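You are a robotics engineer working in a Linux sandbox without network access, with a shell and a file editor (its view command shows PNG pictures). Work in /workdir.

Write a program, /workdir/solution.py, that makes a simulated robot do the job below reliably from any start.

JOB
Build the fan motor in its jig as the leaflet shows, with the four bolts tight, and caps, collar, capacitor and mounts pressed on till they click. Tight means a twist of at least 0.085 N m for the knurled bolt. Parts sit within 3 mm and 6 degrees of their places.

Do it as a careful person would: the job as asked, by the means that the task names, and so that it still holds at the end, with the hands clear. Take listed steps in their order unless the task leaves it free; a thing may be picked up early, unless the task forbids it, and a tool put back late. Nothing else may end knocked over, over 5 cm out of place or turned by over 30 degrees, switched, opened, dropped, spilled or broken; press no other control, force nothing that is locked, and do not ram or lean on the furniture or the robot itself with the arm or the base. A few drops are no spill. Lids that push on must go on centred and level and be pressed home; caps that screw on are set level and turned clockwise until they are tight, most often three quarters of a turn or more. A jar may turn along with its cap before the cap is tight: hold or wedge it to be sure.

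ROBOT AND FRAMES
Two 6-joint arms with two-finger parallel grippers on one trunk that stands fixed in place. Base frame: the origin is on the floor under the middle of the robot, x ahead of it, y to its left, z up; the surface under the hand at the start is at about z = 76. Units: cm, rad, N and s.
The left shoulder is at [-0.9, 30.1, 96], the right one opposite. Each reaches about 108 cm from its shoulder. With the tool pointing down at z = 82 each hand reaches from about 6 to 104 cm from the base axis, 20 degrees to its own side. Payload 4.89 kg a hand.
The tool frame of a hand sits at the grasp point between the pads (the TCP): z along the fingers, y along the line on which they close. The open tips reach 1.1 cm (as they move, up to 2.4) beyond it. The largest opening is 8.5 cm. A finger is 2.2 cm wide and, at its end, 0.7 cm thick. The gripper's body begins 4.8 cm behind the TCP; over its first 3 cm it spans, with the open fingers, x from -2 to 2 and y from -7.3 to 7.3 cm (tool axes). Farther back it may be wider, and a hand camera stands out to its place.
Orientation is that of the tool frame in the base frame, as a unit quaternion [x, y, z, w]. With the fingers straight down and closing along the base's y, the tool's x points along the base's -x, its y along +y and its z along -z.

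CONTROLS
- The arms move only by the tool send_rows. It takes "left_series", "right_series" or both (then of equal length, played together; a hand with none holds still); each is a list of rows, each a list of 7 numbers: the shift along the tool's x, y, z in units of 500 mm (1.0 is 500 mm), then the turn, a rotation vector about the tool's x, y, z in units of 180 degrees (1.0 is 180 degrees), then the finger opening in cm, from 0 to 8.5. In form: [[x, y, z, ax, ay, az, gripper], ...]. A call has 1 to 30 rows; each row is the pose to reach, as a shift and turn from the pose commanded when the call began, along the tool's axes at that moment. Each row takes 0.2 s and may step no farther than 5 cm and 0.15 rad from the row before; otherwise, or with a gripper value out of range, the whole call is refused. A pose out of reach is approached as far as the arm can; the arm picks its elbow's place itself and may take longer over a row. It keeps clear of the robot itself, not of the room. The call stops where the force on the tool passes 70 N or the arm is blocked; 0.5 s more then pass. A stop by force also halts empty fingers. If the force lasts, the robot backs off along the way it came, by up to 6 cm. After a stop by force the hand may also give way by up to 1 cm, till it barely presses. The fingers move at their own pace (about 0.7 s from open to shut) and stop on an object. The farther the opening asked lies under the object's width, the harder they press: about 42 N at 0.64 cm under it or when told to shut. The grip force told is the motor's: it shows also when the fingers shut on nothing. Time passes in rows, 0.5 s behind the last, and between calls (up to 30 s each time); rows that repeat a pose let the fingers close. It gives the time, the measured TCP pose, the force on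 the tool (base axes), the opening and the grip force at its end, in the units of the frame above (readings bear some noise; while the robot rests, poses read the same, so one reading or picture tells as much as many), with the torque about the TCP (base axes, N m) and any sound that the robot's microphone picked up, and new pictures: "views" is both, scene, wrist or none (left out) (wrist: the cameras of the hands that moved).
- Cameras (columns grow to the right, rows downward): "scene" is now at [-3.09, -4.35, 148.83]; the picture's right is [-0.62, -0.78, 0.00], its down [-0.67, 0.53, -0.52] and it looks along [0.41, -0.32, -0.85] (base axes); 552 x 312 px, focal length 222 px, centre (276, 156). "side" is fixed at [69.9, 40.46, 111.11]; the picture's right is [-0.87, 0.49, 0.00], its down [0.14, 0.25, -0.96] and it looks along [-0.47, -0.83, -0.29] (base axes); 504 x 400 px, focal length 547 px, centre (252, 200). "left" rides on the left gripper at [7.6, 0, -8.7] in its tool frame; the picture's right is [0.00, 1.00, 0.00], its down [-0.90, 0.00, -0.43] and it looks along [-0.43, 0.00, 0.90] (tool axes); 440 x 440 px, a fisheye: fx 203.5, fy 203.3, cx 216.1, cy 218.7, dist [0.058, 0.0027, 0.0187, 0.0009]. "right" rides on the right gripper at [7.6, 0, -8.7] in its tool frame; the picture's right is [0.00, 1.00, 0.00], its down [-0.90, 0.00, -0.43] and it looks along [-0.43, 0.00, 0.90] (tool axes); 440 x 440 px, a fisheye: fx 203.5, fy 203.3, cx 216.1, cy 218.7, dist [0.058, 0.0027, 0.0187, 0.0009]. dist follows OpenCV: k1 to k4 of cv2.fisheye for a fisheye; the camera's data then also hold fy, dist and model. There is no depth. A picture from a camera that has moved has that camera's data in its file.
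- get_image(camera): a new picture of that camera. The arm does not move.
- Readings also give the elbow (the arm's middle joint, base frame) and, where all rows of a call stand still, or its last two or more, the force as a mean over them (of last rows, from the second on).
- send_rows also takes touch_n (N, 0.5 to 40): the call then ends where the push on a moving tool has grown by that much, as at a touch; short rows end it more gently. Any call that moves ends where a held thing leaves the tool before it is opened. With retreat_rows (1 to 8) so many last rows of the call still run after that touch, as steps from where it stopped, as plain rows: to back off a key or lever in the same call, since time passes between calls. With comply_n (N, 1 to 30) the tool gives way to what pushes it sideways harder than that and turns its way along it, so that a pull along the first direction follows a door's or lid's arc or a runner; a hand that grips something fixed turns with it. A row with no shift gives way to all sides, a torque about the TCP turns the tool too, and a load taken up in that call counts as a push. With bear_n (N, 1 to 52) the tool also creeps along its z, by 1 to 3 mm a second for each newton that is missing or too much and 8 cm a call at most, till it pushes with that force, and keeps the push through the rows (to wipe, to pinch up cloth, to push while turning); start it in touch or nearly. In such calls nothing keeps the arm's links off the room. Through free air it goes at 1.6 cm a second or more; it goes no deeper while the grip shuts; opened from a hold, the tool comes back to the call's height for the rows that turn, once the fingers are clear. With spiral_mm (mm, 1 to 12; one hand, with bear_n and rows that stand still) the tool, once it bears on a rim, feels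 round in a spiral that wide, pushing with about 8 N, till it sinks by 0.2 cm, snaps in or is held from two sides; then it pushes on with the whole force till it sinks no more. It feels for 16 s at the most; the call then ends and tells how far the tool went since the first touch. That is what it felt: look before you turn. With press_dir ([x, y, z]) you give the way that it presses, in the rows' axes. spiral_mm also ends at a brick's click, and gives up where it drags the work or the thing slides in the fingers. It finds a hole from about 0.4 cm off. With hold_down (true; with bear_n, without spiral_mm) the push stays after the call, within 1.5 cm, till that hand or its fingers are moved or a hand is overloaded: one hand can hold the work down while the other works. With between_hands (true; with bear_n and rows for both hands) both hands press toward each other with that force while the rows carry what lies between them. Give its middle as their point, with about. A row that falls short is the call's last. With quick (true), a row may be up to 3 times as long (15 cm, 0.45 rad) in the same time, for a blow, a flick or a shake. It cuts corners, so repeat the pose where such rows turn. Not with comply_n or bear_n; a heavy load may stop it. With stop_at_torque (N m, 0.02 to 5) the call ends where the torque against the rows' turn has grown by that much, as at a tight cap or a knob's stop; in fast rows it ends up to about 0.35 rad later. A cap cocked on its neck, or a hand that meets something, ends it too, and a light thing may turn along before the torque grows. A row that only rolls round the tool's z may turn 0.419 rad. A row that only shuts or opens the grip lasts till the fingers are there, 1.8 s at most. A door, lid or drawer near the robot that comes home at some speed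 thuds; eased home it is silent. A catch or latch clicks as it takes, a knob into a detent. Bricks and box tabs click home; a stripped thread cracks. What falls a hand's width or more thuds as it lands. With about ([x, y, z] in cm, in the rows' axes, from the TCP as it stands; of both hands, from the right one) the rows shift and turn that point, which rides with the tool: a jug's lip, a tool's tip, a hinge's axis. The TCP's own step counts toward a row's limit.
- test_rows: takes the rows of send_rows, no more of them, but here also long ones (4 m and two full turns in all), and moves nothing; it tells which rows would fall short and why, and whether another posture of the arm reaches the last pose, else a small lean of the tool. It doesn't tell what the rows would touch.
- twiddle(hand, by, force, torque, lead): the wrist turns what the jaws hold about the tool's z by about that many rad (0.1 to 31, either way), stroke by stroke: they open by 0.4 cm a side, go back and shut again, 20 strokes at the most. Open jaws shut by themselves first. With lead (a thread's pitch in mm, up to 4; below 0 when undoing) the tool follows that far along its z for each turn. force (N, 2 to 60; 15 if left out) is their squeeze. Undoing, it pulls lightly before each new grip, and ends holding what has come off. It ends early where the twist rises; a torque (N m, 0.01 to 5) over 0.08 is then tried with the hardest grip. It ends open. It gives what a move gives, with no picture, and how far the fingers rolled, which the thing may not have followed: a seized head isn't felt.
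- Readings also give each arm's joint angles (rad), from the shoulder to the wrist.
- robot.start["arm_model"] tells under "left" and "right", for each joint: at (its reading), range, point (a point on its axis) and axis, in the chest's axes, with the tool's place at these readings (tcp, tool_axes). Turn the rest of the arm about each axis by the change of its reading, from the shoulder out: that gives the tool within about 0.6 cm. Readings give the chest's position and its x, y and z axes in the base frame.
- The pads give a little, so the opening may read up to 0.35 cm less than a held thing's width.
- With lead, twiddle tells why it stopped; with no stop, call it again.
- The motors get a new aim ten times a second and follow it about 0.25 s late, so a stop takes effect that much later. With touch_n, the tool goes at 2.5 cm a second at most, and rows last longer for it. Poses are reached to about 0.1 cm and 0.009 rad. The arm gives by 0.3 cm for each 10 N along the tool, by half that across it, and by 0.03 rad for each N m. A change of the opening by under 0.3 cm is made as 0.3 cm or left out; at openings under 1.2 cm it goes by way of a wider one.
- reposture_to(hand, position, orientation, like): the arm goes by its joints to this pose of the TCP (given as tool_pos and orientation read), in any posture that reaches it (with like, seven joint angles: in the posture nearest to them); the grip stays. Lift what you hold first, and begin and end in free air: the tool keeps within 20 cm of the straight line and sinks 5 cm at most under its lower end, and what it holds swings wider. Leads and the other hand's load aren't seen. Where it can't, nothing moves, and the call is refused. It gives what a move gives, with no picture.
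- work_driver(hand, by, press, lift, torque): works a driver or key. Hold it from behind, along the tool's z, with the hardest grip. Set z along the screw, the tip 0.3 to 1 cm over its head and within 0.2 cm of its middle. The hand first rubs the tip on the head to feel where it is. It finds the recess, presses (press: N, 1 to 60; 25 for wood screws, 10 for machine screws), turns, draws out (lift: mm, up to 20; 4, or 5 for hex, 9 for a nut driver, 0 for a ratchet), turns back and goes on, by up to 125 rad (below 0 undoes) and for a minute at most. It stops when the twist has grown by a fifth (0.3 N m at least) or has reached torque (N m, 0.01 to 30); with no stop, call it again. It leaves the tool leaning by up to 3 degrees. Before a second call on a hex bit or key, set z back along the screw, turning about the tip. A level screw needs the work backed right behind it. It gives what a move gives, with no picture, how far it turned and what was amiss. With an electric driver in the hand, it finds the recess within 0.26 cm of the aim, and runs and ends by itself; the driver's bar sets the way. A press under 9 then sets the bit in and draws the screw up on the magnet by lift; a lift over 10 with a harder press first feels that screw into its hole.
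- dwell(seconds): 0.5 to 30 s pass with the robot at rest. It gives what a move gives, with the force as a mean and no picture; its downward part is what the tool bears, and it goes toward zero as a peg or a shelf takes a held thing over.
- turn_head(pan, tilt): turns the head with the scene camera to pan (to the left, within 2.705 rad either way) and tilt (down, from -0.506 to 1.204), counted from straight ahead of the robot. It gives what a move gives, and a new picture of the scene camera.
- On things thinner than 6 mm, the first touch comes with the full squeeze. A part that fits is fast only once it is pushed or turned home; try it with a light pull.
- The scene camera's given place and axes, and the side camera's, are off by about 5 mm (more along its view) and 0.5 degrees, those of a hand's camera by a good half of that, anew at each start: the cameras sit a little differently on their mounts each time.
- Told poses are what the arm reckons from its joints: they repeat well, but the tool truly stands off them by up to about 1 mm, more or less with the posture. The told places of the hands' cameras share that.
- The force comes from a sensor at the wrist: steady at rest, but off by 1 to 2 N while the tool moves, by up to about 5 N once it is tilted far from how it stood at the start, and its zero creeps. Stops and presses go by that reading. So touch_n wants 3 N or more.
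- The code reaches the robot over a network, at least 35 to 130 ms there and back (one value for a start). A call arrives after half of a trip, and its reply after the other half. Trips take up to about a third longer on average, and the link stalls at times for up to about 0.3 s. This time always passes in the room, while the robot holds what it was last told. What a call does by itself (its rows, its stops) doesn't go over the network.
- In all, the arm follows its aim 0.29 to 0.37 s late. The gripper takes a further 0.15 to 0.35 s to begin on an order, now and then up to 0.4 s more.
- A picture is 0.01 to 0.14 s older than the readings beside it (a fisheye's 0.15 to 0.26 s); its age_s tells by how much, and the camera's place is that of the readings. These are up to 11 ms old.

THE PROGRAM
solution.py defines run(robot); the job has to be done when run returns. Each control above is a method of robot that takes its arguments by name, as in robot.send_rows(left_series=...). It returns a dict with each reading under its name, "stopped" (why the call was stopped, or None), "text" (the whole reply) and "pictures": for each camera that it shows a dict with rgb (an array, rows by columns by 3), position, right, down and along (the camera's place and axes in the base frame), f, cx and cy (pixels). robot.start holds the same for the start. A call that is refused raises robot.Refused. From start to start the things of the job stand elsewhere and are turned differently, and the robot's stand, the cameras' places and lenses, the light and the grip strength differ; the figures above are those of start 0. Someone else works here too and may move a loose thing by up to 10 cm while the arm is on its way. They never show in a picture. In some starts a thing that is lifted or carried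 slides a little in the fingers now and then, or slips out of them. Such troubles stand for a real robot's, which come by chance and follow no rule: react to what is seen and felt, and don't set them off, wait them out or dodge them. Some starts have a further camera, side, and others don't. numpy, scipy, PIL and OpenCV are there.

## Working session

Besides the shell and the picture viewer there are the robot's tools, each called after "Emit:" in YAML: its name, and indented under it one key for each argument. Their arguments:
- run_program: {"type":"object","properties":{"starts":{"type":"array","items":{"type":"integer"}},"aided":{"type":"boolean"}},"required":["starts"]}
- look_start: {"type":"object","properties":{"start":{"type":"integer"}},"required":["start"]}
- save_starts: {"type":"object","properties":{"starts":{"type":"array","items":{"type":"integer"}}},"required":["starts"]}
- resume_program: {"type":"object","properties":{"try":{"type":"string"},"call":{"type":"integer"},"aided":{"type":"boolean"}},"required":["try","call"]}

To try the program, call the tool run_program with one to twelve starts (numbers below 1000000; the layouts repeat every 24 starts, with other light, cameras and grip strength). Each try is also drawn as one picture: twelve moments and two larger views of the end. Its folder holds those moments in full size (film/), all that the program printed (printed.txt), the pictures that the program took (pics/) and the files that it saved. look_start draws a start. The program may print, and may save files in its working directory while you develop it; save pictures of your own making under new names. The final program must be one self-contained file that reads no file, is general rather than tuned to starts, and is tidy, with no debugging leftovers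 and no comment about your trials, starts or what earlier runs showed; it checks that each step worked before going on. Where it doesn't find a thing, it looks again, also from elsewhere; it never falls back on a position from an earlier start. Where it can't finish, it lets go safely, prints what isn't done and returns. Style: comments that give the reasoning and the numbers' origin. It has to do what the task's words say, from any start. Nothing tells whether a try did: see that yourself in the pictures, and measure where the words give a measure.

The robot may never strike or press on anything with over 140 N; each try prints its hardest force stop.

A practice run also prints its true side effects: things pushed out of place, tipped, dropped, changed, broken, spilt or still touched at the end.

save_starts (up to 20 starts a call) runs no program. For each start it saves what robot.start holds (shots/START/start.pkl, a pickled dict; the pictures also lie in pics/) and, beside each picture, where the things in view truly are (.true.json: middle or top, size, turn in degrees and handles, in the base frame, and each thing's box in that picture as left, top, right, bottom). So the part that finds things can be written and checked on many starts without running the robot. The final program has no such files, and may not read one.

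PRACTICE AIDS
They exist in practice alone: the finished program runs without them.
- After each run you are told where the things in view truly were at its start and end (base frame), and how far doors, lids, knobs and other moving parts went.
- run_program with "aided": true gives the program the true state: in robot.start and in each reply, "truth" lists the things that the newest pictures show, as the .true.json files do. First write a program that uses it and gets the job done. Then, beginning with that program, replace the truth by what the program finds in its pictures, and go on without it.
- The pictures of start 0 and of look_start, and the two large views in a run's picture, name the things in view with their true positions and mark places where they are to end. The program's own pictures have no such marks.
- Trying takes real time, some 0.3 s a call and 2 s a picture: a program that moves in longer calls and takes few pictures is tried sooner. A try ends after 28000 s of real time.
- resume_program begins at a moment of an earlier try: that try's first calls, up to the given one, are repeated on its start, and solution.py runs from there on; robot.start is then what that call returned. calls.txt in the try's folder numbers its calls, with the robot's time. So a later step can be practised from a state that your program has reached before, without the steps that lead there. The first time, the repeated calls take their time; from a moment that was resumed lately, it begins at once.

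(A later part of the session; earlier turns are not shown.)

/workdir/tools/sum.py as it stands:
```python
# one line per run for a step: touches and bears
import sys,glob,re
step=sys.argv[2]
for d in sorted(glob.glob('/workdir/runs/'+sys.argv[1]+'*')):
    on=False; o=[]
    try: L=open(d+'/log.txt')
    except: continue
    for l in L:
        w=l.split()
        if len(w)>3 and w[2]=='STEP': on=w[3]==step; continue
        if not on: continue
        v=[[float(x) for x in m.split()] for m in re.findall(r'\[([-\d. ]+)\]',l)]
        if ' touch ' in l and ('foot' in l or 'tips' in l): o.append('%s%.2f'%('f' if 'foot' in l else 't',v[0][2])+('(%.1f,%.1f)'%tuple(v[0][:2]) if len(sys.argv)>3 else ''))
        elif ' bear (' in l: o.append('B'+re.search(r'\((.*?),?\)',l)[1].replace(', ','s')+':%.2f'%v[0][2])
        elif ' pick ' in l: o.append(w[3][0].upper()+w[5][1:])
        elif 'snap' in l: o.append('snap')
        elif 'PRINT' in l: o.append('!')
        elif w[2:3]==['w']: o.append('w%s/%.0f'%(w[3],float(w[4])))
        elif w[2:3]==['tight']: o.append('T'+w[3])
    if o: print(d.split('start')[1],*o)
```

```bash
cd /workdir && for s in 1 13; do python3 tools/sum.py 037 $s; done; tools/C 037_start145 460 500 150 | grep -v STOCK;  tools/C 037_start156 488 610 150 | grep -v STOCK; tools/C 037_start155 122 375 150 | grep -v STOCK | grep -v "tips\|inhand"
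```

```text
144 R0/0 w2.15/8 f3.25 t3.17
145 R0/0 w2.11/8 f3.25 t3.16
147 R0/0 w2.16/9 f3.25 t3.15
151 R0/0 w2.13/9 f3.25 t3.20
155 R0/0 w2.16/9 f3.28 t3.20
156 L0/0 w2.11/8 f3.29 t3.17
158 L0/0 f1.07 ! L0/0 w2.16/7 f3.30 B10s0:2.58 f2.53 t3.15
160 R0/0 w2.13/10 f3.28 t3.17
161 L0/0 w2.2/8 f3.26 t3.21
163 R0/0 w2.18/6 f3.35 B10s0:2.60 f2.57 t3.17
165 L0/0 w2.11/10 f3.30 B10s0:3.09 f2.99 t3.16
166 L0/0 w2.2/7 f3.22 t3.17
145 R0/0 w2.11/7 f9.51 B10s0:8.80 f0.58 ! R0/0 w2.11/8 f9.55 B10s0:9.26 f9.18 t9.35
147 R0/0 w2.16/9 f9.46 t9.35
151 R0/0 ! R0/0 w2.13/10 f9.50 B10s0:9.46 f9.23 t9.34
155 R0/0 w2.16/9 f9.54 B10s0:8.90 f8.75 t9.40
156 L0/0 w2.15/7 ! L45/45 ! L60/30 w2.11/8 f0.87 L0/0 ! L0/0 ! L0/0 w2.15/7 f9.47 t9.38
158 L0/0 w2.16/7 f9.43 t9.36
160 R0/0 w2.13/9 f9.48 t9.41
161 L0/0 w2.2/8 f9.47 t9.39
163 R0/0 w2.18/6 f9.31 t9.37
165 L0/0 w2.16/8 f9.55 B10s0:9.37 f9.31 t9.39
166 L0/0 w2.2/6 f9.45 t9.34
461 inhand TRUE[ 0.06 0.12 -0.03] T1 w 2.11
462 touch True foot [ 0.03 -0.04 9.51] [ 0.57 -0.42 0.5 ] 2.11
463 bear (10, 0) [ 0.05 -0.04 8.8 ] [ 0.14 -0.33 6. ] 2.11
465 send_rows {'touch_n': 4} stopped in row 1 (right hand): the held thing left the tool
468 inhand TRUE[0.04 0.15 0.62] T10 w 2.11
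469 touch False foot [-8.48 12.53 0.58] [ 0.28 -0.14 1.1 ] 2.11
471 PRINT Trying again: stopped in row 1 (right hand): the held thing left the tool
473 exam felt ring [-8.44 12.63 1.1 ] T0 s1.32 TRUE[0.01 0.03 0.02] T0
473 pick right c0.3 L0/0 op1.0 held [0. 0. 0.1] to [0. 0. 8.8] T0
479 w 2.11 8.2 miss [0.04 0. 0.03]
481 inhand TRUE[ 0.02 0.07 -0. ] T0 w 2.11
482 touch True foot [ 0.06 -0. 9.55] [ 0.14 -0.71 1.9 ] 2.11
483 bear (10, 0) [ 0.09 -0. 9.26] [-0.35 -0.3 7.09] 2.09
485 touch True foot [ 0.08 -0.04 9.18] [ 0.42 -0.28 1.5 ] 2.11
489 touch True tips [0.04 0.01 9.35] [ 0.07 -0.07 2.8 ] 1.8
490 STEP 14 brass cap real 3123 cpu 54
496 exam brass cap [-19.02 -12.89 0.09] T34 s1.26 TRUE[0.05 0.07 0.13] T40
496 pick right c1.1 L26/10 op1.0 held [-0.39 0. 0.22] to [-15.36 -17. 0. ] T0
488 exam felt ring [-8.48 18.46 1.1 ] T0 s1.33 TRUE[0.04 0.06 0.03] T0
488 pick left c0.1 L0/0 op1.0 held [0. 0. 0.1] to [0. 0. 8.8] T0
494 send_rows {} stopped in row 2 (left hand): the held thing left the tool
496 w 2.15 6.6 miss [0.04 0. 0.02]
497 send_rows {} stopped in row 10 (left hand): the held thing left the tool
498 PRINT Trying again: stopped in row 10 (left hand): the held thing left the tool
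521 exam felt ring [-10.44 17.57 1.25] T90 s1.11 TRUE[0.09 0.03 0.08] T90
521 pick left c3.1 L45/45 op1.0 held [-0.21 0. -0.09] to [-8.5 12.5 0.8] T0
523 PRINT Trying again: the felt ring has moved.
530 exam felt ring [-10.42 17.56 1.25] T90 s0.99 TRUE[0.07 0.04 0.08] T90
530 pick left c3.3 L60/30 op1.0 held [-0.15 0. -0.04] to [-8.5 12.5 0.8] T0
535 send_rows {} stopped in row 2 (left hand): the held thing left the tool
536 send_rows {} stopped in row 1 (left hand): the held thing left the tool
537 w 2.11 7.8 miss [-0. 0. -0.01]
539 inhand TRUE[-0. 0.03 -0.05] T1 w 2.11
540 touch True foot [-8.5 12.5 0.87] [ 2.4 1.13 -0.3 ] 2.11
544 exam felt ring [-8.59 12.46 1.1 ] T0 s1.23 TRUE[0.08 0.05 0.03] T0
544 pick left c0.6 L0/0 op1.0 held [-0.3 0. 0.1] to [0. 0. 8.8] T0
549 send_rows {} stopped in row 2 (left hand): the held thing left the tool
550 send_rows {} stopped in row 1 (left hand): the held thing left the tool
551 send_rows {} stopped in row 2 (left hand): the held thing left the tool
552 PRINT Trying again: stopped in row 2 (left hand): the held thing left the tool
571 exam felt ring [-8.55 12.42 1.1 ] T0 s1.24 TRUE[0.12 0.02 0.03] T0
571 pick left c0.6 L0/0 op1.0 held [-0.3 0. 0.1] to [0. 0. 8.8] T0
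576 send_rows {} stopped in row 2 (left hand): the held thing left the tool
579 PRINT Trying again: the fingers shut to 2.92 cm on the felt ring.
581 exam felt ring [-8.55 12.5 1.1 ] T0 s1.21 TRUE[0.12 0.08 0.03] T0
581 pick left c0.7 L0/0 op1.0 held [-0.3 0. 0.1] to [0. 0. 8.8] T0
586 send_rows {} stopped in row 2 (left hand): the held thing left the tool
588 w 2.15 6.6 miss [0. 0. 0.01]
590 inhand TRUE[ 0.16 0.01 -0.03] T0 w 2.15
591 touch True foot [-0.04 -0. 9.47] [1.34 0.21 0.6 ] 2.15
595 touch True tips [-0.02 -0.02 9.38] [1.13 0.99 2.5 ] 1.81
596 STEP 14 brass cap real 3414 cpu 64
600 exam brass cap [ -8.89 -11.64 0.53] T0 s1.28 TRUE[0.07 0.04 0. ] T0
600 pick left c0.1 L0/0 op1.0 held [0. 0. 0.23] to [0. 0. 8.8] T0
607 w 3.26 36.3 miss [-0.05 0. 0. ]
609 inhand TRUE[0.09 0.01 0.05] T1 w 3.26
610 touch True foot [-0.01 -0.02 8.94] [1.27 0.28 1.6 ] 3.26
125 exam stator [ 7.04 31.57 1.06] T17 s1.20 TRUE[-0.02 0.02 0.06] T14
125 pick right c0.4 L7/10 op1.0 held [-0.21 0. 0.38] to [ 4.1 13. 0. ] T0
131 w 6.19 40.4 miss [0.04 0. 0.02]
132 send_rows {} stopped in row 5 (right hand): the held thing left the tool
133 PRINT Trying again: stopped in row 5 (right hand): the held thing left the tool
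154 exam stator [ 6.64 30.12 1.09] T17 s1.15 TRUE[0.03 0.13 0.23] T21
160 exam REFUTED bolt [-0.72 17.42 3.05] T180 s0.81
162 exam bolt [ 5.25 -25.53 3.15] T0 s1.31 TRUE[ 0.04 0.06 -0.03] T0
168 exam nylon spacer [-16.7 -3.69 0.75] T90 s0.79 TRUE[16.02 21.22 -0.23] T0
194 exam stator [ 6.64 30.1 1.11] T18 s1.15 TRUE[0.03 0.16 0.21] T21
194 pick right c0.5 L12/6 op1.0 held [-0.13 0. 0.74] to [ 4.1 15. 0. ] T0
200 w 6.24 41.0 miss [ 0.01 0. -0.06]
203 touch True foot [ 4.2 14.97 0.62] [-0.42 -0. -3.9 ] 6.19
210 exam stator [ 4.22 14.88 1.7 ] T0 s1.20 TRUE[-0.02 0.02 0.02] T0
210 pick right c0.1 L0/0 op1.0 held [0. 0. 0.75] to [0. 0. 3.5] T0
216 w 6.19 38.8 miss [ 0.02 0. -0.05]
219 touch True foot [ 0.02 -0.04 3.53] [-0.71 -0.28 -4.6 ] 6.19
224 STEP 4 rotor real 573 cpu 53
229 exam rotor [10.59 2.78 5.15] T0 s1.05 TRUE[ 0.05 0.04 -0.03] T0
229 pick right c0.3 L6/6 op1.0 held [0.45 0. 6.93] to [0. 0. 0.4] T0
235 w 0.81 41.3 miss [-0.01 0. 0.04]
239 touch True foot [ 0.04 -0.01 0.4 ] [-0.28 -0.28 0.2 ] 0.81
244 STEP 5 nylon spacer real 629 cpu 55
250 exam nylon spacer [-16.72 -3.63 0.75] T90 s0.81 TRUE[16.04 21.15 -0.23] T0
250 pick right c4.0 L68/8 op1.0 held [-0.41 0. 0.16] to [-16.25 15. 0.18] T14
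258 PRINT Trying again: the fingers shut to 0.59 cm on the nylon spacer.
264 exam REFUTED nylon spacer [-16.72 -3.63 0.75] T90 s0.81
264 PRINT Trying again: the nylon spacer is no longer where it was seen.
283 exam nylon spacer [-0.7 17.51 0.5 ] T0 s1.23 TRUE[0.02 0.01 0.02] T0
283 pick right c0.8 L0/0 op1.0 held [0. 0. 0.5] to [0. 0. 6.5] T0
289 w 1.48 33.6 miss [-0.07 0. 0.04]
293 touch True foot [-0.02 -0.02 6.53] [0.14 0.14 1. ] 1.48
298 STEP 6 fibre washer real 762 cpu 64
300 exam fibre washer [-12.02 5.52 0.9 ] T0 s1.32 TRUE[ 0.03 -0.02 0.02] T0
300 pick right c0.0 L0/0 op1.0 held [ 0. 0. -0.33] to [0. 0. 7.5] T0
307 w 1.88 20.2 miss [-0.05 0. -0.02]
311 touch False foot [ 0.01 -0.05 7.49] [-0.64 -0.21 4.2 ] 1.88
316 STEP 7 front bracket real 872 cpu 65
322 exam front bracket [ 3.01 -19.2 1.55] T0 s1.04 TRUE[ 0.08 0.03 -0.03] T0
322 pick right c0.8 L15/15 op1.0 held [-0.5 0. 1.28] to [0. 0. 5.7] T0
329 send_rows {} stopped in row 3 (right hand): the held thing left the tool
330 PRINT Trying again: stopped in row 3 (right hand): the held thing left the tool
351 exam front bracket [ 2.93 -19.48 1.55] T0 s1.07 TRUE[ 0.02 0.02 -0.03] T0
351 pick right c1.2 L15/15 op1.0 held [0.2 0. 1.08] to [0. 0. 5.7] T0
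357 w 6.16 35.2 miss [ 0.02 0. -0.01]
361 touch True foot [ 0.01 -0.03 5.75] [ 0.5 -0.35 0.5 ] 6.16
366 STEP 8 sleeve bearing real 1035 cpu 72
370 exam sleeve bearing [-4.58 29.98 -0.5 ] T0 s1.14 TRUE[-0. 0.05 0.02] T0
370 pick right c0.8 L0/0 op1.0 held [0.6 0. 0.75] to [0. 0. 8.2] T0
```

```bash
cd /workdir && ls src tools && wc -l src/* && cat src/10_base* src/20_arm*
```

```text
src:
10_base.py
20_arm.py
30_view.py
40_outline.py
45_parts.py
50_look.py
55_seats.py
60_plan.py
70_bench.py
80_job.py

tools:
C
L
S
__pycache__
aid.py
ba.py
build.py
cam.py
data.py
dev.py
drops.py
ed.py
exp.py
inh.py
lay.py
meas.py
mk.sh
mont.py
mot.py
offs.py
rl.py
sol.py
stress.py
sum.py
tilts.py
tplan.py
trep.py
truth0.py
tsurvey.py
   171 src/10_base.py
   325 src/20_arm.py
   109 src/30_view.py
   133 src/40_outline.py
   283 src/45_parts.py
    71 src/50_look.py
   102 src/55_seats.py
   222 src/60_plan.py
   161 src/70_bench.py
   397 src/80_job.py
  1974 total
"""Builds the fan motor in its jig, in the order of the leaflet.

Lengths are in cm, angles in rad, forces in N. Unless said otherwise, places are in the bench
frame: the origin is on the board's top under the motor's axis, x points to the back of the bench
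(towards the capacitor's cup), y to the left along the board, z up. The sizes of the parts and of
the bench's fixtures were measured in hand-camera pictures and by touch. Where the bench stands and
where the parts lie is found anew in the pictures of each run.
"""
import functools
from dataclasses import dataclass, replace

import cv2
import numpy as np
from scipy.optimize import least_squares
from scipy.spatial.transform import Rotation

X, Y, UP = np.eye(3)
DOWNWARD = np.diag([-1.0, 1.0, -1.0])  # tool axes with the fingers straight down


class Trouble(Exception):
    """A step did not go as planned; looking again and repeating it may help."""


# --------------------------------------------------------------------------------------------------
# Geometry
# --------------------------------------------------------------------------------------------------

def length(v):
    return np.sqrt(np.sum(np.square(v), axis=-1))


def unit(v):
    return v / (length(v)[..., None] + 1e-12)


def turn(axis, angle=1.0):
    """Rotation matrices about the axes by the angles (both may be arrays)."""
    vector = np.asarray(axis, float) * np.asarray(angle, float)[..., None]
    return Rotation.from_rotvec(vector.reshape(-1, 3)).as_matrix().reshape(vector.shape + (3,))


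def rotation_vector(matrix):
    return Rotation.from_matrix(matrix).as_rotvec()


def tilt_to(axis):
    """The shortest rotations that bring UP onto the unit axes."""
    hinge = unit(np.cross(UP, axis) + 1e-7 * X)
    return turn(hinge, np.arccos(np.clip(axis[..., 2], -1, 1)))


def heading(angle):
    angle = np.asarray(angle, float)
    return np.stack([np.cos(angle), np.sin(angle), 0 * angle], -1)


def grid(*values):
    """All combinations of the values, one in each row."""
    return np.stack(np.meshgrid(*values, indexing='ij'), -1).reshape(-1, len(values)).astype(float)


class Solid:
    """A box, or a cylinder along its own z, that the hands keep clear of."""

    def __init__(self, centre, half, axes=np.eye(3), is_round=False):
        self.centre, self.half = np.array(centre, float), np.array(half, float)
        self.axes, self.is_round = axes, is_round
        self.top = self.centre[2] + self.half[2]   # of an upright one

    def placed(self, centre, axes):
        return Solid(centre + axes @ self.centre, self.half, axes @ self.axes, self.is_round)

    def distance(self, points):
        """Signed distance from the surface, below zero inside."""
        local = np.abs((points - self.centre) @ self.axes)
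        if self.is_round:
            over = [np.hypot(local[..., 0], local[..., 1]) - self.half[0],
                    local[..., 2] - self.half[2]]
        else:
            over = [local[..., i] - self.half[i] for i in range(3)]
        outside = np.sqrt(sum(np.maximum(o, 0) ** 2 for o in over))
        return outside + np.minimum(np.maximum.reduce(over), 0)

    def corners(self):
        if self.is_round:
            rim = heading(np.arange(0, 12, 1 if self.half[0] > 0.5 else 3) * np.pi / 6)
            local = np.vstack([rim + z * UP for z in np.linspace(-1, 1, 2 + int(self.half[2]))])
        else:
            local = grid((-1, 0, 1), (-1, 0, 1), (-1, 1))
        return self.centre + (local * self.half) @ self.axes.T


def box(xs, ys, zs):
    limits = np.array([xs, ys, zs], float)
    return Solid(limits.mean(1), np.ptp(limits, axis=1) / 2)


def post(x, y, radius, z0, z1):
    return Solid((x, y, (z0 + z1) / 2), (radius, radius, (z1 - z0) / 2), is_round=True)


def gaps(points, radii, solids, enough=3.0):
    """For each row of balls, the least gap to any of the solids, capped at enough."""
    least = np.full(len(points), float(enough))
    middle = points.mean(1)
    spread = (length(points - middle[:, None]) + radii).max(1)
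    # Bounding spheres rule most of the solids out at once.
    apart = (length(middle[:, None] - [solid.centre for solid in solids]) - spread[:, None]
             - length([solid.half for solid in solids]))
    for index in np.flatnonzero((apart < enough).any(0)):
        near = solids[index].distance(middle) - spread < least
        if near.any():
            gap = solids[index].distance(points[near]) - radii
            least[near] = np.minimum(least[near], gap.min(1))
    return least


# --------------------------------------------------------------------------------------------------
# The bench
# --------------------------------------------------------------------------------------------------

TABLE_Z = -1.2                 # the board is 1.2 thick
ROUGH_BOARD_Z = 76 - TABLE_Z   # base frame, from the stated height of the bench; then felt
BOARD = box((-18.5, 9.5), (-29, 29), (-9, 0))
TABLE = box((-20.5, 65), (-75, 48), (-30, TABLE_Z))
WALL = box((-150, 65), (-100, -75), (-77, 150))
RACK = box((-9.7, 6.7), (-26.5, -24.5), (-1, 4.7))
STAND = box((0.1, 3.1), (23.5, 26.5), (-1, 3.2))   # the block with a hole for the rotor
SOCKET = box((10.8, 19.2), (32.7, 46.2), (-2, 2.1))
SWITCH = box((12.3, 17.7), (33.2, 37.2), (-2, 4.2))  # with a margin: it must not be pressed
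JIG = ([box((-4.4, 4.4), (-4.4, 4.4), (-1, 2.0)), box((-1.2, 1.2), (-6.6, 6.6), (-1, 2.0)),
        box((4, 7.4), (-1.3, 1.3), (-1, 2.0))]   # with the rear bracket's plate, ears and arm
       + [box((3.4, 4.4), (side * 1.2, side * 4.4), (-1, 2.5)).placed(0, turn(UP, angle))
          for side in (-1, 1) for angle in np.arange(4) * np.pi / 2])

BOLT_HOLES = grid((-2.45, 2.45), (-2.45, 2.45))
STUDS = grid((0,), (-5.35, 5.35))
CUP = (5.8, 0)
BOSS_TOP, POST_TOP, CUP_TOP, EAR_TOP, STUD_TOP = 2.6, 4.2, 3.2, 2.0, 2.9
REAR_BRACKET = ([post(0, 0, 1.65, 1, BOSS_TOP), post(*CUP, 1.55, 1, CUP_TOP)]
                + [post(x, y, 0.3, 1, STUD_TOP) for x, y in STUDS]
                + [post(x, y, 0.6, 1, POST_TOP) for x, y in BOLT_HOLES]
                # Two guide tabs at each corner centre the stator.
                + [box((3.15, 3.45), (side * 1.9, side * 3.0), (1, 4.8)).placed(0, turn(UP, angle))
                   for side in (-1, 1) for angle in np.arange(4) * np.pi / 2])

RACK_HOLES = grid((-8.25, -3.75, 0.75, 5.25), (-25.5,))
FELT_PEGS = grid((-8.5,), (12.5, 18.5))
WASHER_PEGS = grid((-12,), (5.5,))
PEG_SHOULDER = 0.8
PEGS = ([post(x, y, 0.95, -1, 1.3) for x, y in FELT_PEGS]
        + [post(x, y, 0.7, -1, 1.2) for x, y in WASHER_PEGS])

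# The leaflet leans back by 30 degrees; its easel fills the space behind it.
LEAFLET = Solid((-0.3, -53.5, 10.0), (5.2, 21.8, 16.3), turn(UP, -0.26) @ turn(Y, 0.524))
CLUTTER = [LEAFLET, SOCKET, SWITCH,
           box((22, 42), (1, 20), (-2, 3)),       # tray of knobs
           box((16, 60), (-80, -25), (-2, 10)),   # rag and fan guard
           box((34, 60), (-25, 50), (-2, 19)),    # fan column
           box((16, 60), (50, 75), (-20, 32))]    # fan foot
FIXTURES = [BOARD, TABLE, WALL, RACK, STAND] + JIG + REAR_BRACKET + PEGS + CLUTTER


def ground(points, solids):
    """Height of the highest of the upright solids at each point's x and y."""
    heights = np.full(points.shape[:-1], TABLE_Z)
    for solid in solids:
        inside = solid.distance(points * [1, 1, 0] + solid.centre * UP) < 0
        heights[inside] = np.maximum(heights[inside], solid.top)
    return heights
# --------------------------------------------------------------------------------------------------
# The arms and grippers
# --------------------------------------------------------------------------------------------------

# Link lengths as robot.start["arm_model"] gives them; the left arm mirrors the right one.
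SHOULDER = np.array([6.0, -42.0, 96.0])
SIDE_OFFSET, WRIST_LINK, TOOL_LENGTH = 13.4, 10.0, 24.2
STRETCH_MAX = 81.62   # shoulder to wrist: 42.5 + 39.2, less a little so that the elbow stays bent
STRETCH_MIN = 17.5    # at 15.6 the forearm meets the upper arm
STRETCH_EASY = 54     # leaves room to lean both ways
ROLL_MAX = 2.95       # the last joint ends at 3.05
ROLL_STEP = 0.41      # a row that only rolls may turn by 0.419
TRUNK = [box((-6, 18), (-57, 57), (70, 81)),   # base frame: the beam and the arms' feet
         post(6, -42, 8.5, 78, 104), post(6, 42, 8.5, 78, 104)]
PARKED_ARM = np.array([(20, 41, 88), (13, 19, 143)])   # the other upper arm, while that hand waits
GIVE_UP, GIVE_OUT = 0.04, 0.007   # how far the tool yields for each N that pushes it up

CAMERA_PLACE = np.array([7.6, 0.0, -8.7])   # tool frame
WIDE_OPEN = 8.5
PAD_HALF_WIDTH, PAD_LENGTH = 1.1, 3.75


def tip_depth(opening):
    """How far the fingertips reach beyond the TCP: they swing on links 5.75 long."""
    return np.sqrt(5.75 ** 2 - (opening / 2 - 0.55) ** 2) - 3.3


def gripper_pieces(opening):
    """The gripper as convex pieces, each a cloud of ball centres (tool frame) with one radius."""
    inner, tip = opening / 2, tip_depth(opening)

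    def slab(half_width, start, end, spacing):
        across = np.linspace(-half_width, half_width, int(2 * half_width / spacing) + 2)
        along = np.linspace(start, end, int(length(np.subtract(end, start)) / spacing) + 2)
        return np.array([(x, y, z) for x in across for y, z in along])

    finger = [(np.vstack([slab(1.0, (inner + 0.1, tip - 0.1), (inner + 0.1, tip - 3.6), 0.7),
                          slab(1.0, (inner + 0.63, tip - 0.1), (inner + 0.63, tip - 3.6), 0.55)]),
               0.1),
              (slab(0.3, (inner + 0.4, tip - 1.5), (inner + 1.0, tip - 3.3), 0.6), 0.4),
              (slab(0.8, (inner + 0.8, tip - 4.3), (inner + 2.55, tip - 5.1), 0.8), 0.65),
              (slab(1.4, (inner + 0.75, tip - 4.45), (1.35, -7.7), 1.0), 0.6),
              (slab(0.7, (inner + 2.45, tip - 5.4), (5.6 + 0.15 * inner, -6.2 - 0.5 * inner), 1.0),
               0.85)]
    pieces = [(points * [1, side, 1], radius) for points, radius in finger for side in (-1, 1)]
    return pieces + [(grid((-2.2, 0, 2.2), (-2.8, 0, 2.8), (-8.1, -11)), 1.7)]


@functools.cache
def gripper_balls(opening):
    """Centres and radii of balls that cover the gripper, its mount and its camera."""
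    pieces = gripper_pieces(opening) + [
        (grid((0,), (0,), (-14, -18)), 5.2), (grid((0,), (0,), (-TOOL_LENGTH,)), 7.0),
        (np.array([CAMERA_PLACE + (0.5, 0, -1.0), (6, 0, -12)]), 2.6)]
    return (np.vstack([points for points, _ in pieces]),
            np.concatenate([np.full(len(points), radius) for points, radius in pieces]))


class Hand:
    """One arm with its gripper and camera. A pose is a TCP position and a matrix of tool axes."""

    def __init__(self, robot, name):
        self.robot, self.name = robot, name
        self.mirror = np.array([1.0, 1.0 if name == 'right' else -1.0, 1.0])
        self.reply = robot.start
        self.heard_click = False
        # Each arm is off by its own millimetre, so each keeps its own idea of the bench frame.
        self.origin, self.axes = np.zeros(3), np.eye(3)
        self.camera_error = np.zeros(6)   # shift and turn of the camera on its mount
        self.balance = np.float32(1)      # the camera's colour gains
        self.aim = self.base_pose()       # the commanded pose, from which rows are counted
        self.asked_opening = WIDE_OPEN
        self.held = None                  # the part in the fingers, in the tool frame
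        self.barred = []                  # places that the wrist has failed to reach

    # Readings

    def reading(self, key):
        return np.array(self.reply[f'{self.name}_{key}'], float)

    def base_pose(self):
        return self.reading('tool_pos'), Rotation.from_quat(self.reading('orientation')).as_matrix()

    def to_base(self, position, axes):
        return position @ self.axes.T + self.origin, self.axes @ axes

    def to_bench(self, position, axes):
        return (position - self.origin) @ self.axes, self.axes.T @ axes

    def pose(self):
        return self.to_bench(*self.base_pose())

    def aimed_pose(self):
        return self.to_bench(*self.aim)

    def opening(self):
        return float(np.clip(self.reading('grip_width'), 0, WIDE_OPEN))

    def grips(self, width):
        """Whether the fingers press on something that wide. Pads and felt give by up to 0.5."""
        return (max(width - 0.5, 0.15) < self.opening() < width + 0.25
                and self.reading('gripper_force') > 1)

    def tips(self):
        """The point between the fingertips."""
        position, axes = self.pose()
        return position + axes[:, 2] * tip_depth(self.opening())

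    def force(self):
        mean = self.reply.get(f'{self.name}_mean force')
        return (self.reading('force') if mean is None else np.array(mean)) @ self.axes

    # Kinematics

    def outward(self, position):
        """The level direction from this arm's shoulder to the position."""
        shoulder = (SHOULDER * self.mirror - self.origin) @ self.axes
        return unit((position - shoulder) * [1, 1, 0])

    def posture(self, position, axes):
        """Shoulder pan, the wrist's distance and height in the arm's plane, pitch, swing, roll."""
        position, axes = self.to_base(position, axes)
        axes = axes * np.outer(self.mirror, self.mirror)
        wrist = position * self.mirror - TOOL_LENGTH * axes[..., 2] - SHOULDER
        radius = np.maximum(length(wrist[..., :2]), SIDE_OFFSET)
        pan = np.arctan2(wrist[..., 1], wrist[..., 0]) - np.arcsin(SIDE_OFFSET / radius)
        rest = turn(UP, -pan) @ axes @ DOWNWARD
        pitch = np.arctan2(rest[..., 0, 2], rest[..., 2, 2])
        return np.stack([pan, np.sqrt(radius ** 2 - SIDE_OFFSET ** 2) - WRIST_LINK * np.cos(pitch),
                         wrist[..., 2] + WRIST_LINK * np.sin(pitch), pitch,
                         -np.arcsin(np.clip(rest[..., 1, 2], -1, 1)),
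                         np.arctan2(rest[..., 1, 0], rest[..., 1, 1])], -1)

    def pose_of(self, posture):
        pan, out, up, pitch, swing, roll = np.moveaxis(posture, -1, 0)
        axes = turn(UP, pan) @ turn(Y, pitch) @ turn(X, swing) @ turn(UP, roll) @ DOWNWARD
        wrist = (heading(pan) * (out + WRIST_LINK * np.cos(pitch))[..., None]
                 + heading(pan + np.pi / 2) * SIDE_OFFSET
                 + UP * (up - WRIST_LINK * np.sin(pitch))[..., None])
        position = (SHOULDER + wrist + TOOL_LENGTH * axes[..., 2]) * self.mirror
        return self.to_bench(position, axes * np.outer(self.mirror, self.mirror))

    def reaches(self, position, axes, spare=0.0):
        _, out, up, pitch, swing, roll = np.moveaxis(self.posture(position, axes), -1, 0)
        stretch, wrist = np.hypot(out, up), position - TOOL_LENGTH * axes[..., 2]
        # The limits on pitch and swing keep the wrist well away from its singular posture.
        return ((stretch < STRETCH_MAX - spare) & (stretch > STRETCH_MIN + spare) & (out > 11)
                & (np.abs(roll) < ROLL_MAX) & (np.abs(swing) < 1.1) & (np.abs(pitch) < 1.4)
                & np.all([length(wrist - place) > 8 for place in self.barred], axis=0))

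    def clearance(self, positions, axes, opening, solids, load=(), enough=3.0, berth=13):
        """For each pose, the least gap between the solids and the hand, its wrist and its load.

        The other arm (radius 6) counts as a solid too, with the berth for its radius."""
        start, end = PARKED_ARM * self.mirror
        body = TRUNK + [Solid((start + end) / 2, (berth, berth, length(end - start) / 2),
                              tilt_to(unit(end - start)), is_round=True)]
        solids = solids + [solid.placed(-self.origin @ self.axes, self.axes.T) for solid in body]
        axes = np.broadcast_to(axes, (len(positions), 3, 3))
        centres, radii = gripper_balls(opening)
        pads = radii < 0.5
        groups = [(centres[pads], radii[pads]), (centres[~pads], radii[~pads])]
        groups += [(solid.corners(), 0.0) for solid in load]
        found = [gaps(positions[:, None] + points @ axes.transpose(0, 2, 1), sizes, solids, enough)
                 for points, sizes in groups]
        # The wrist's two housings (radius 6) stand beside the tool, at the forearm's end.
        pan, out, up = self.posture(positions, axes)[:, :3].T
        joint = SHOULDER + heading(pan) * out[:, None] + UP * up[:, None]
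        housings = np.stack([joint, joint + SIDE_OFFSET * heading(pan + np.pi / 2)], 1)
        found.append(gaps((housings * self.mirror - self.origin) @ self.axes, 8.0, solids, enough))
        return np.min(found, axis=0)

    # Motion

    def call(self, control, **arguments):
        """Uses a control. Returns why it stopped, or an empty text."""
        try:
            self.reply = getattr(self.robot, control)(**arguments)
        except self.robot.Refused as refusal:
            raise Trouble(f'{control} was refused: {refusal}') from refusal
        self.heard_click |= any(word in str(self.reply.get('heard')) for word in ('snap', 'click'))
        return self.reply['stopped'] or ('out of reach' * ('out of reach' in self.reply['text']))

    def send(self, positions, axes, rest=0, openings=None, **options):
        """Goes through the poses, a row each, and rests. Returns whether a touch ended the move."""
        axes = np.broadcast_to(axes, (len(positions), 3, 3))
        openings = openings or [self.asked_opening] * len(positions)
        self.asked_opening = openings[-1]
        poses = [(*self.to_base(p, a), o) for p, a, o in zip(positions, axes, openings)]
        poses += poses[-1:] * rest
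        while poses:
            chunk, (start, start_axes) = poses[:30], self.aim
            rows = [np.r_[(p - start) @ start_axes / 50, rotation_vector(start_axes.T @ a) / np.pi,
                          opening].tolist() for p, a, opening in chunk]
            stop = self.call('send_rows', **{f'{self.name}_series': rows}, **options)
            position, measured_axes = self.base_pose()
            if stop:
                self.aim = position, measured_axes
                if 'as was asked' in stop or 'the amount asked' in stop:
                    return True
                if 'out of reach' in stop and -axes[-1, 2, 2] < 0.95:
                    self.barred.append(positions[-1] - TOOL_LENGTH * axes[-1, :, 2])
                if self.held or 'left the tool' not in stop:
                    raise Trouble(stop)
                # Fingertips that come off a part which they only pressed count as losing it.
                poses = poses[1 + np.argmin([length(p - position) for p, _, _ in chunk]):]
                continue
            self.aim, poses = chunk[-1][:2], poses[30:]
            if length(self.force()) < 2.5:
                # In free air the readings scatter round the commanded pose; leaning on them a
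                # little keeps the reckoning from drifting.
                error = rotation_vector(measured_axes @ self.aim[1].T)
                self.aim = (self.aim[0] + 0.4 * (position - self.aim[0]),
                            turn(error, 0.4) @ self.aim[1])
        return False

    def line(self, position, axes=None, step=3.0, rest=0, touch=None):
        """A straight move. With touch it ends at that force and returns whether it did."""
        start, start_axes = self.aimed_pose()
        twist = rotation_vector((start_axes if axes is None else axes) @ start_axes.T)
        count = int(max(length(position - start) / step, length(twist) / 0.13)) + 1
        shares = np.arange(1, count + 1) / count
        return self.send(start + np.outer(shares, position - start),
                         turn(twist, shares) @ start_axes, rest,
                         **({'touch_n': touch} if touch else {}))

    def shift(self, by, **options):
        return self.line(self.aimed_pose()[0] + by, **options)

    def grip(self, opening):
        """Sets the fingers and returns the opening that they reach."""
        self.asked_opening = float(np.clip(opening, 0, WIDE_OPEN))
        self.shift(0.0, rest=1)
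        return self.opening()

    def roll_left(self):
        """How far the last joint can still turn clockwise."""
        return ROLL_MAX + self.mirror[1] * self.posture(*self.aimed_pose())[5]

    def roll(self, angle, sink=0.0, **options):
        """Turns clockwise about the tool's axis. Returns whether a torque ended the turn."""
        position, axes = self.aimed_pose()
        shares = np.linspace(0, 1, int(angle / ROLL_STEP) + 2)[1:]
        return self.send(position - np.outer(shares, sink * UP), axes @ turn(UP, angle * shares),
                         **options)

    def roll_back(self, position, angle, opening, grip):
        """Lets go, turns back by the angle about the position and grips again."""
        axes = self.aimed_pose()[1]
        angles = np.r_[np.linspace(0, angle, int(abs(angle) / ROLL_STEP) + 2), angle]
        self.send(np.tile(position, (len(angles), 1)), axes @ turn(UP, -angles),
                  openings=[opening] * (len(angles) - 1) + [grip])

    def bear(self, force, spiral_mm=None):
        """Pushes down and stays so. It gives way sideways, or feels for the hole in a spiral."""
        manner = {'spiral_mm': spiral_mm} if spiral_mm else {'comply_n': 1}
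        self.call('send_rows', **{f'{self.name}_series': [[0] * 6 + [self.asked_opening]] * 8},
                  bear_n=force, press_dir=(-self.aim[1][2]).tolist(), **manner)
        position, axes = self.pose()
        give = GIVE_UP * UP + GIVE_OUT * self.outward(position)
        self.aim = self.to_base(position - self.force()[2] * give, axes)

    def push(self, position, force):
        """Goes straight down to the position, or until it takes that force.

        As the arm yields outward under a load, it goes in short steps that are each aimed anew."""
        for _ in range(40):
            off, spare = self.pose()[0] - position, force - self.force()[2]
            if off[2] < 0 or spare < 0:
                break
            self.shift(-0.6 * off * [1, 1, 0] - (0.15 + 0.025 * spare) * UP, step=0.25, rest=1)

    def relax(self):
        """Takes the load off the tool where it stands."""
        self.line(self.pose()[0])

    def route(self, position, axes, height):
        """Poses that rise to the height, cross over and come down, all of them within reach."""
        start, start_axes = self.aimed_pose()
        shares = np.linspace(0, 1, 60)
        # Blending the postures keeps each joint within its range.
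        postures = np.linspace(self.posture(start, start_axes), self.posture(position, axes), 60)
        way, way_axes = self.pose_of(postures)
        way[:, 2] = np.maximum(start[2] + shares * (position[2] - start[2]), height)
        way = np.vstack([np.linspace(start, way[0], 30), way, np.linspace(way[-1], position, 30)])
        way_axes = np.concatenate([[start_axes] * 30, way_axes, [axes] * 30])
        postures = self.posture(way, way_axes)
        limits = [np.sqrt(np.maximum(stretch ** 2 - postures[:, 2] ** 2, 0))
                  for stretch in (STRETCH_MIN, STRETCH_MAX)]
        postures[:, 1] = np.clip(postures[:, 1], *limits)
        way, way_axes = self.pose_of(postures)
        # Resample evenly, in thirds of a row of at most 4 cm and 0.13 rad.
        twists = length(rotation_vector(way_axes[1:] @ way_axes[:-1].transpose(0, 2, 1)))
        rows = np.r_[0, np.cumsum(np.maximum(length(np.diff(way, axis=0)) / 4, twists / 0.13))]
        marks = np.linspace(0, rows[-1], 3 * (int(rows[-1]) + 1) + 1)
        return self.pose_of(np.stack([np.interp(marks, rows, c) for c in postures.T], -1))

    def travel(self, position, axes, solids):
        """Goes to a pose by the lowest route that keeps well clear of the solids."""
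        lowest = min(position[2], self.aimed_pose()[0][2])
        load = self.held.solids() if self.held else ()
        opening = self.opening() if self.held else self.asked_opening
        for wanted in (2.0, 0.7):
            for height in lowest + np.r_[0:12:2, 12:45:4]:
                way, way_axes = self.route(position, axes, height)
                gap = self.clearance(way, way_axes, opening, solids, load, wanted, berth=8)
                # Right over its ends a route cannot be freer than the ends themselves.
                needed = [at_end + np.maximum(0.3 * np.maximum(length(way - end) - 5, 0),
                                              np.minimum(length((way - end)[:, :2]), 0.8 - at_end))
                          for end, at_end in ((way[0], gap[0]), (way[-1], max(gap[-1], 0)))]
                if np.all(gap > np.minimum(np.min(needed, 0), wanted) - 0.25):
                    self.send(way[3::3], way_axes[3::3], rest=2)
                    return
        raise Trouble('no free route')

    def park(self, solids):
        """Folds the arm up high beside its own shoulder, out of the other arm's way."""
        position, axes = self.to_bench(np.array([28.0, -68, 120]) * self.mirror, DOWNWARD)
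        # The hand is 11 cm in radius, and needs room to swing as it leaves.
        position += max(20 - WALL.distance(position), 0) * (Y + 0.8 * X)
        self.travel(position, axes, solids)

    def picture(self):
        data = self.robot.get_image(camera=self.name)['pictures'][self.name]
        return View(data, self, self.opening())
```

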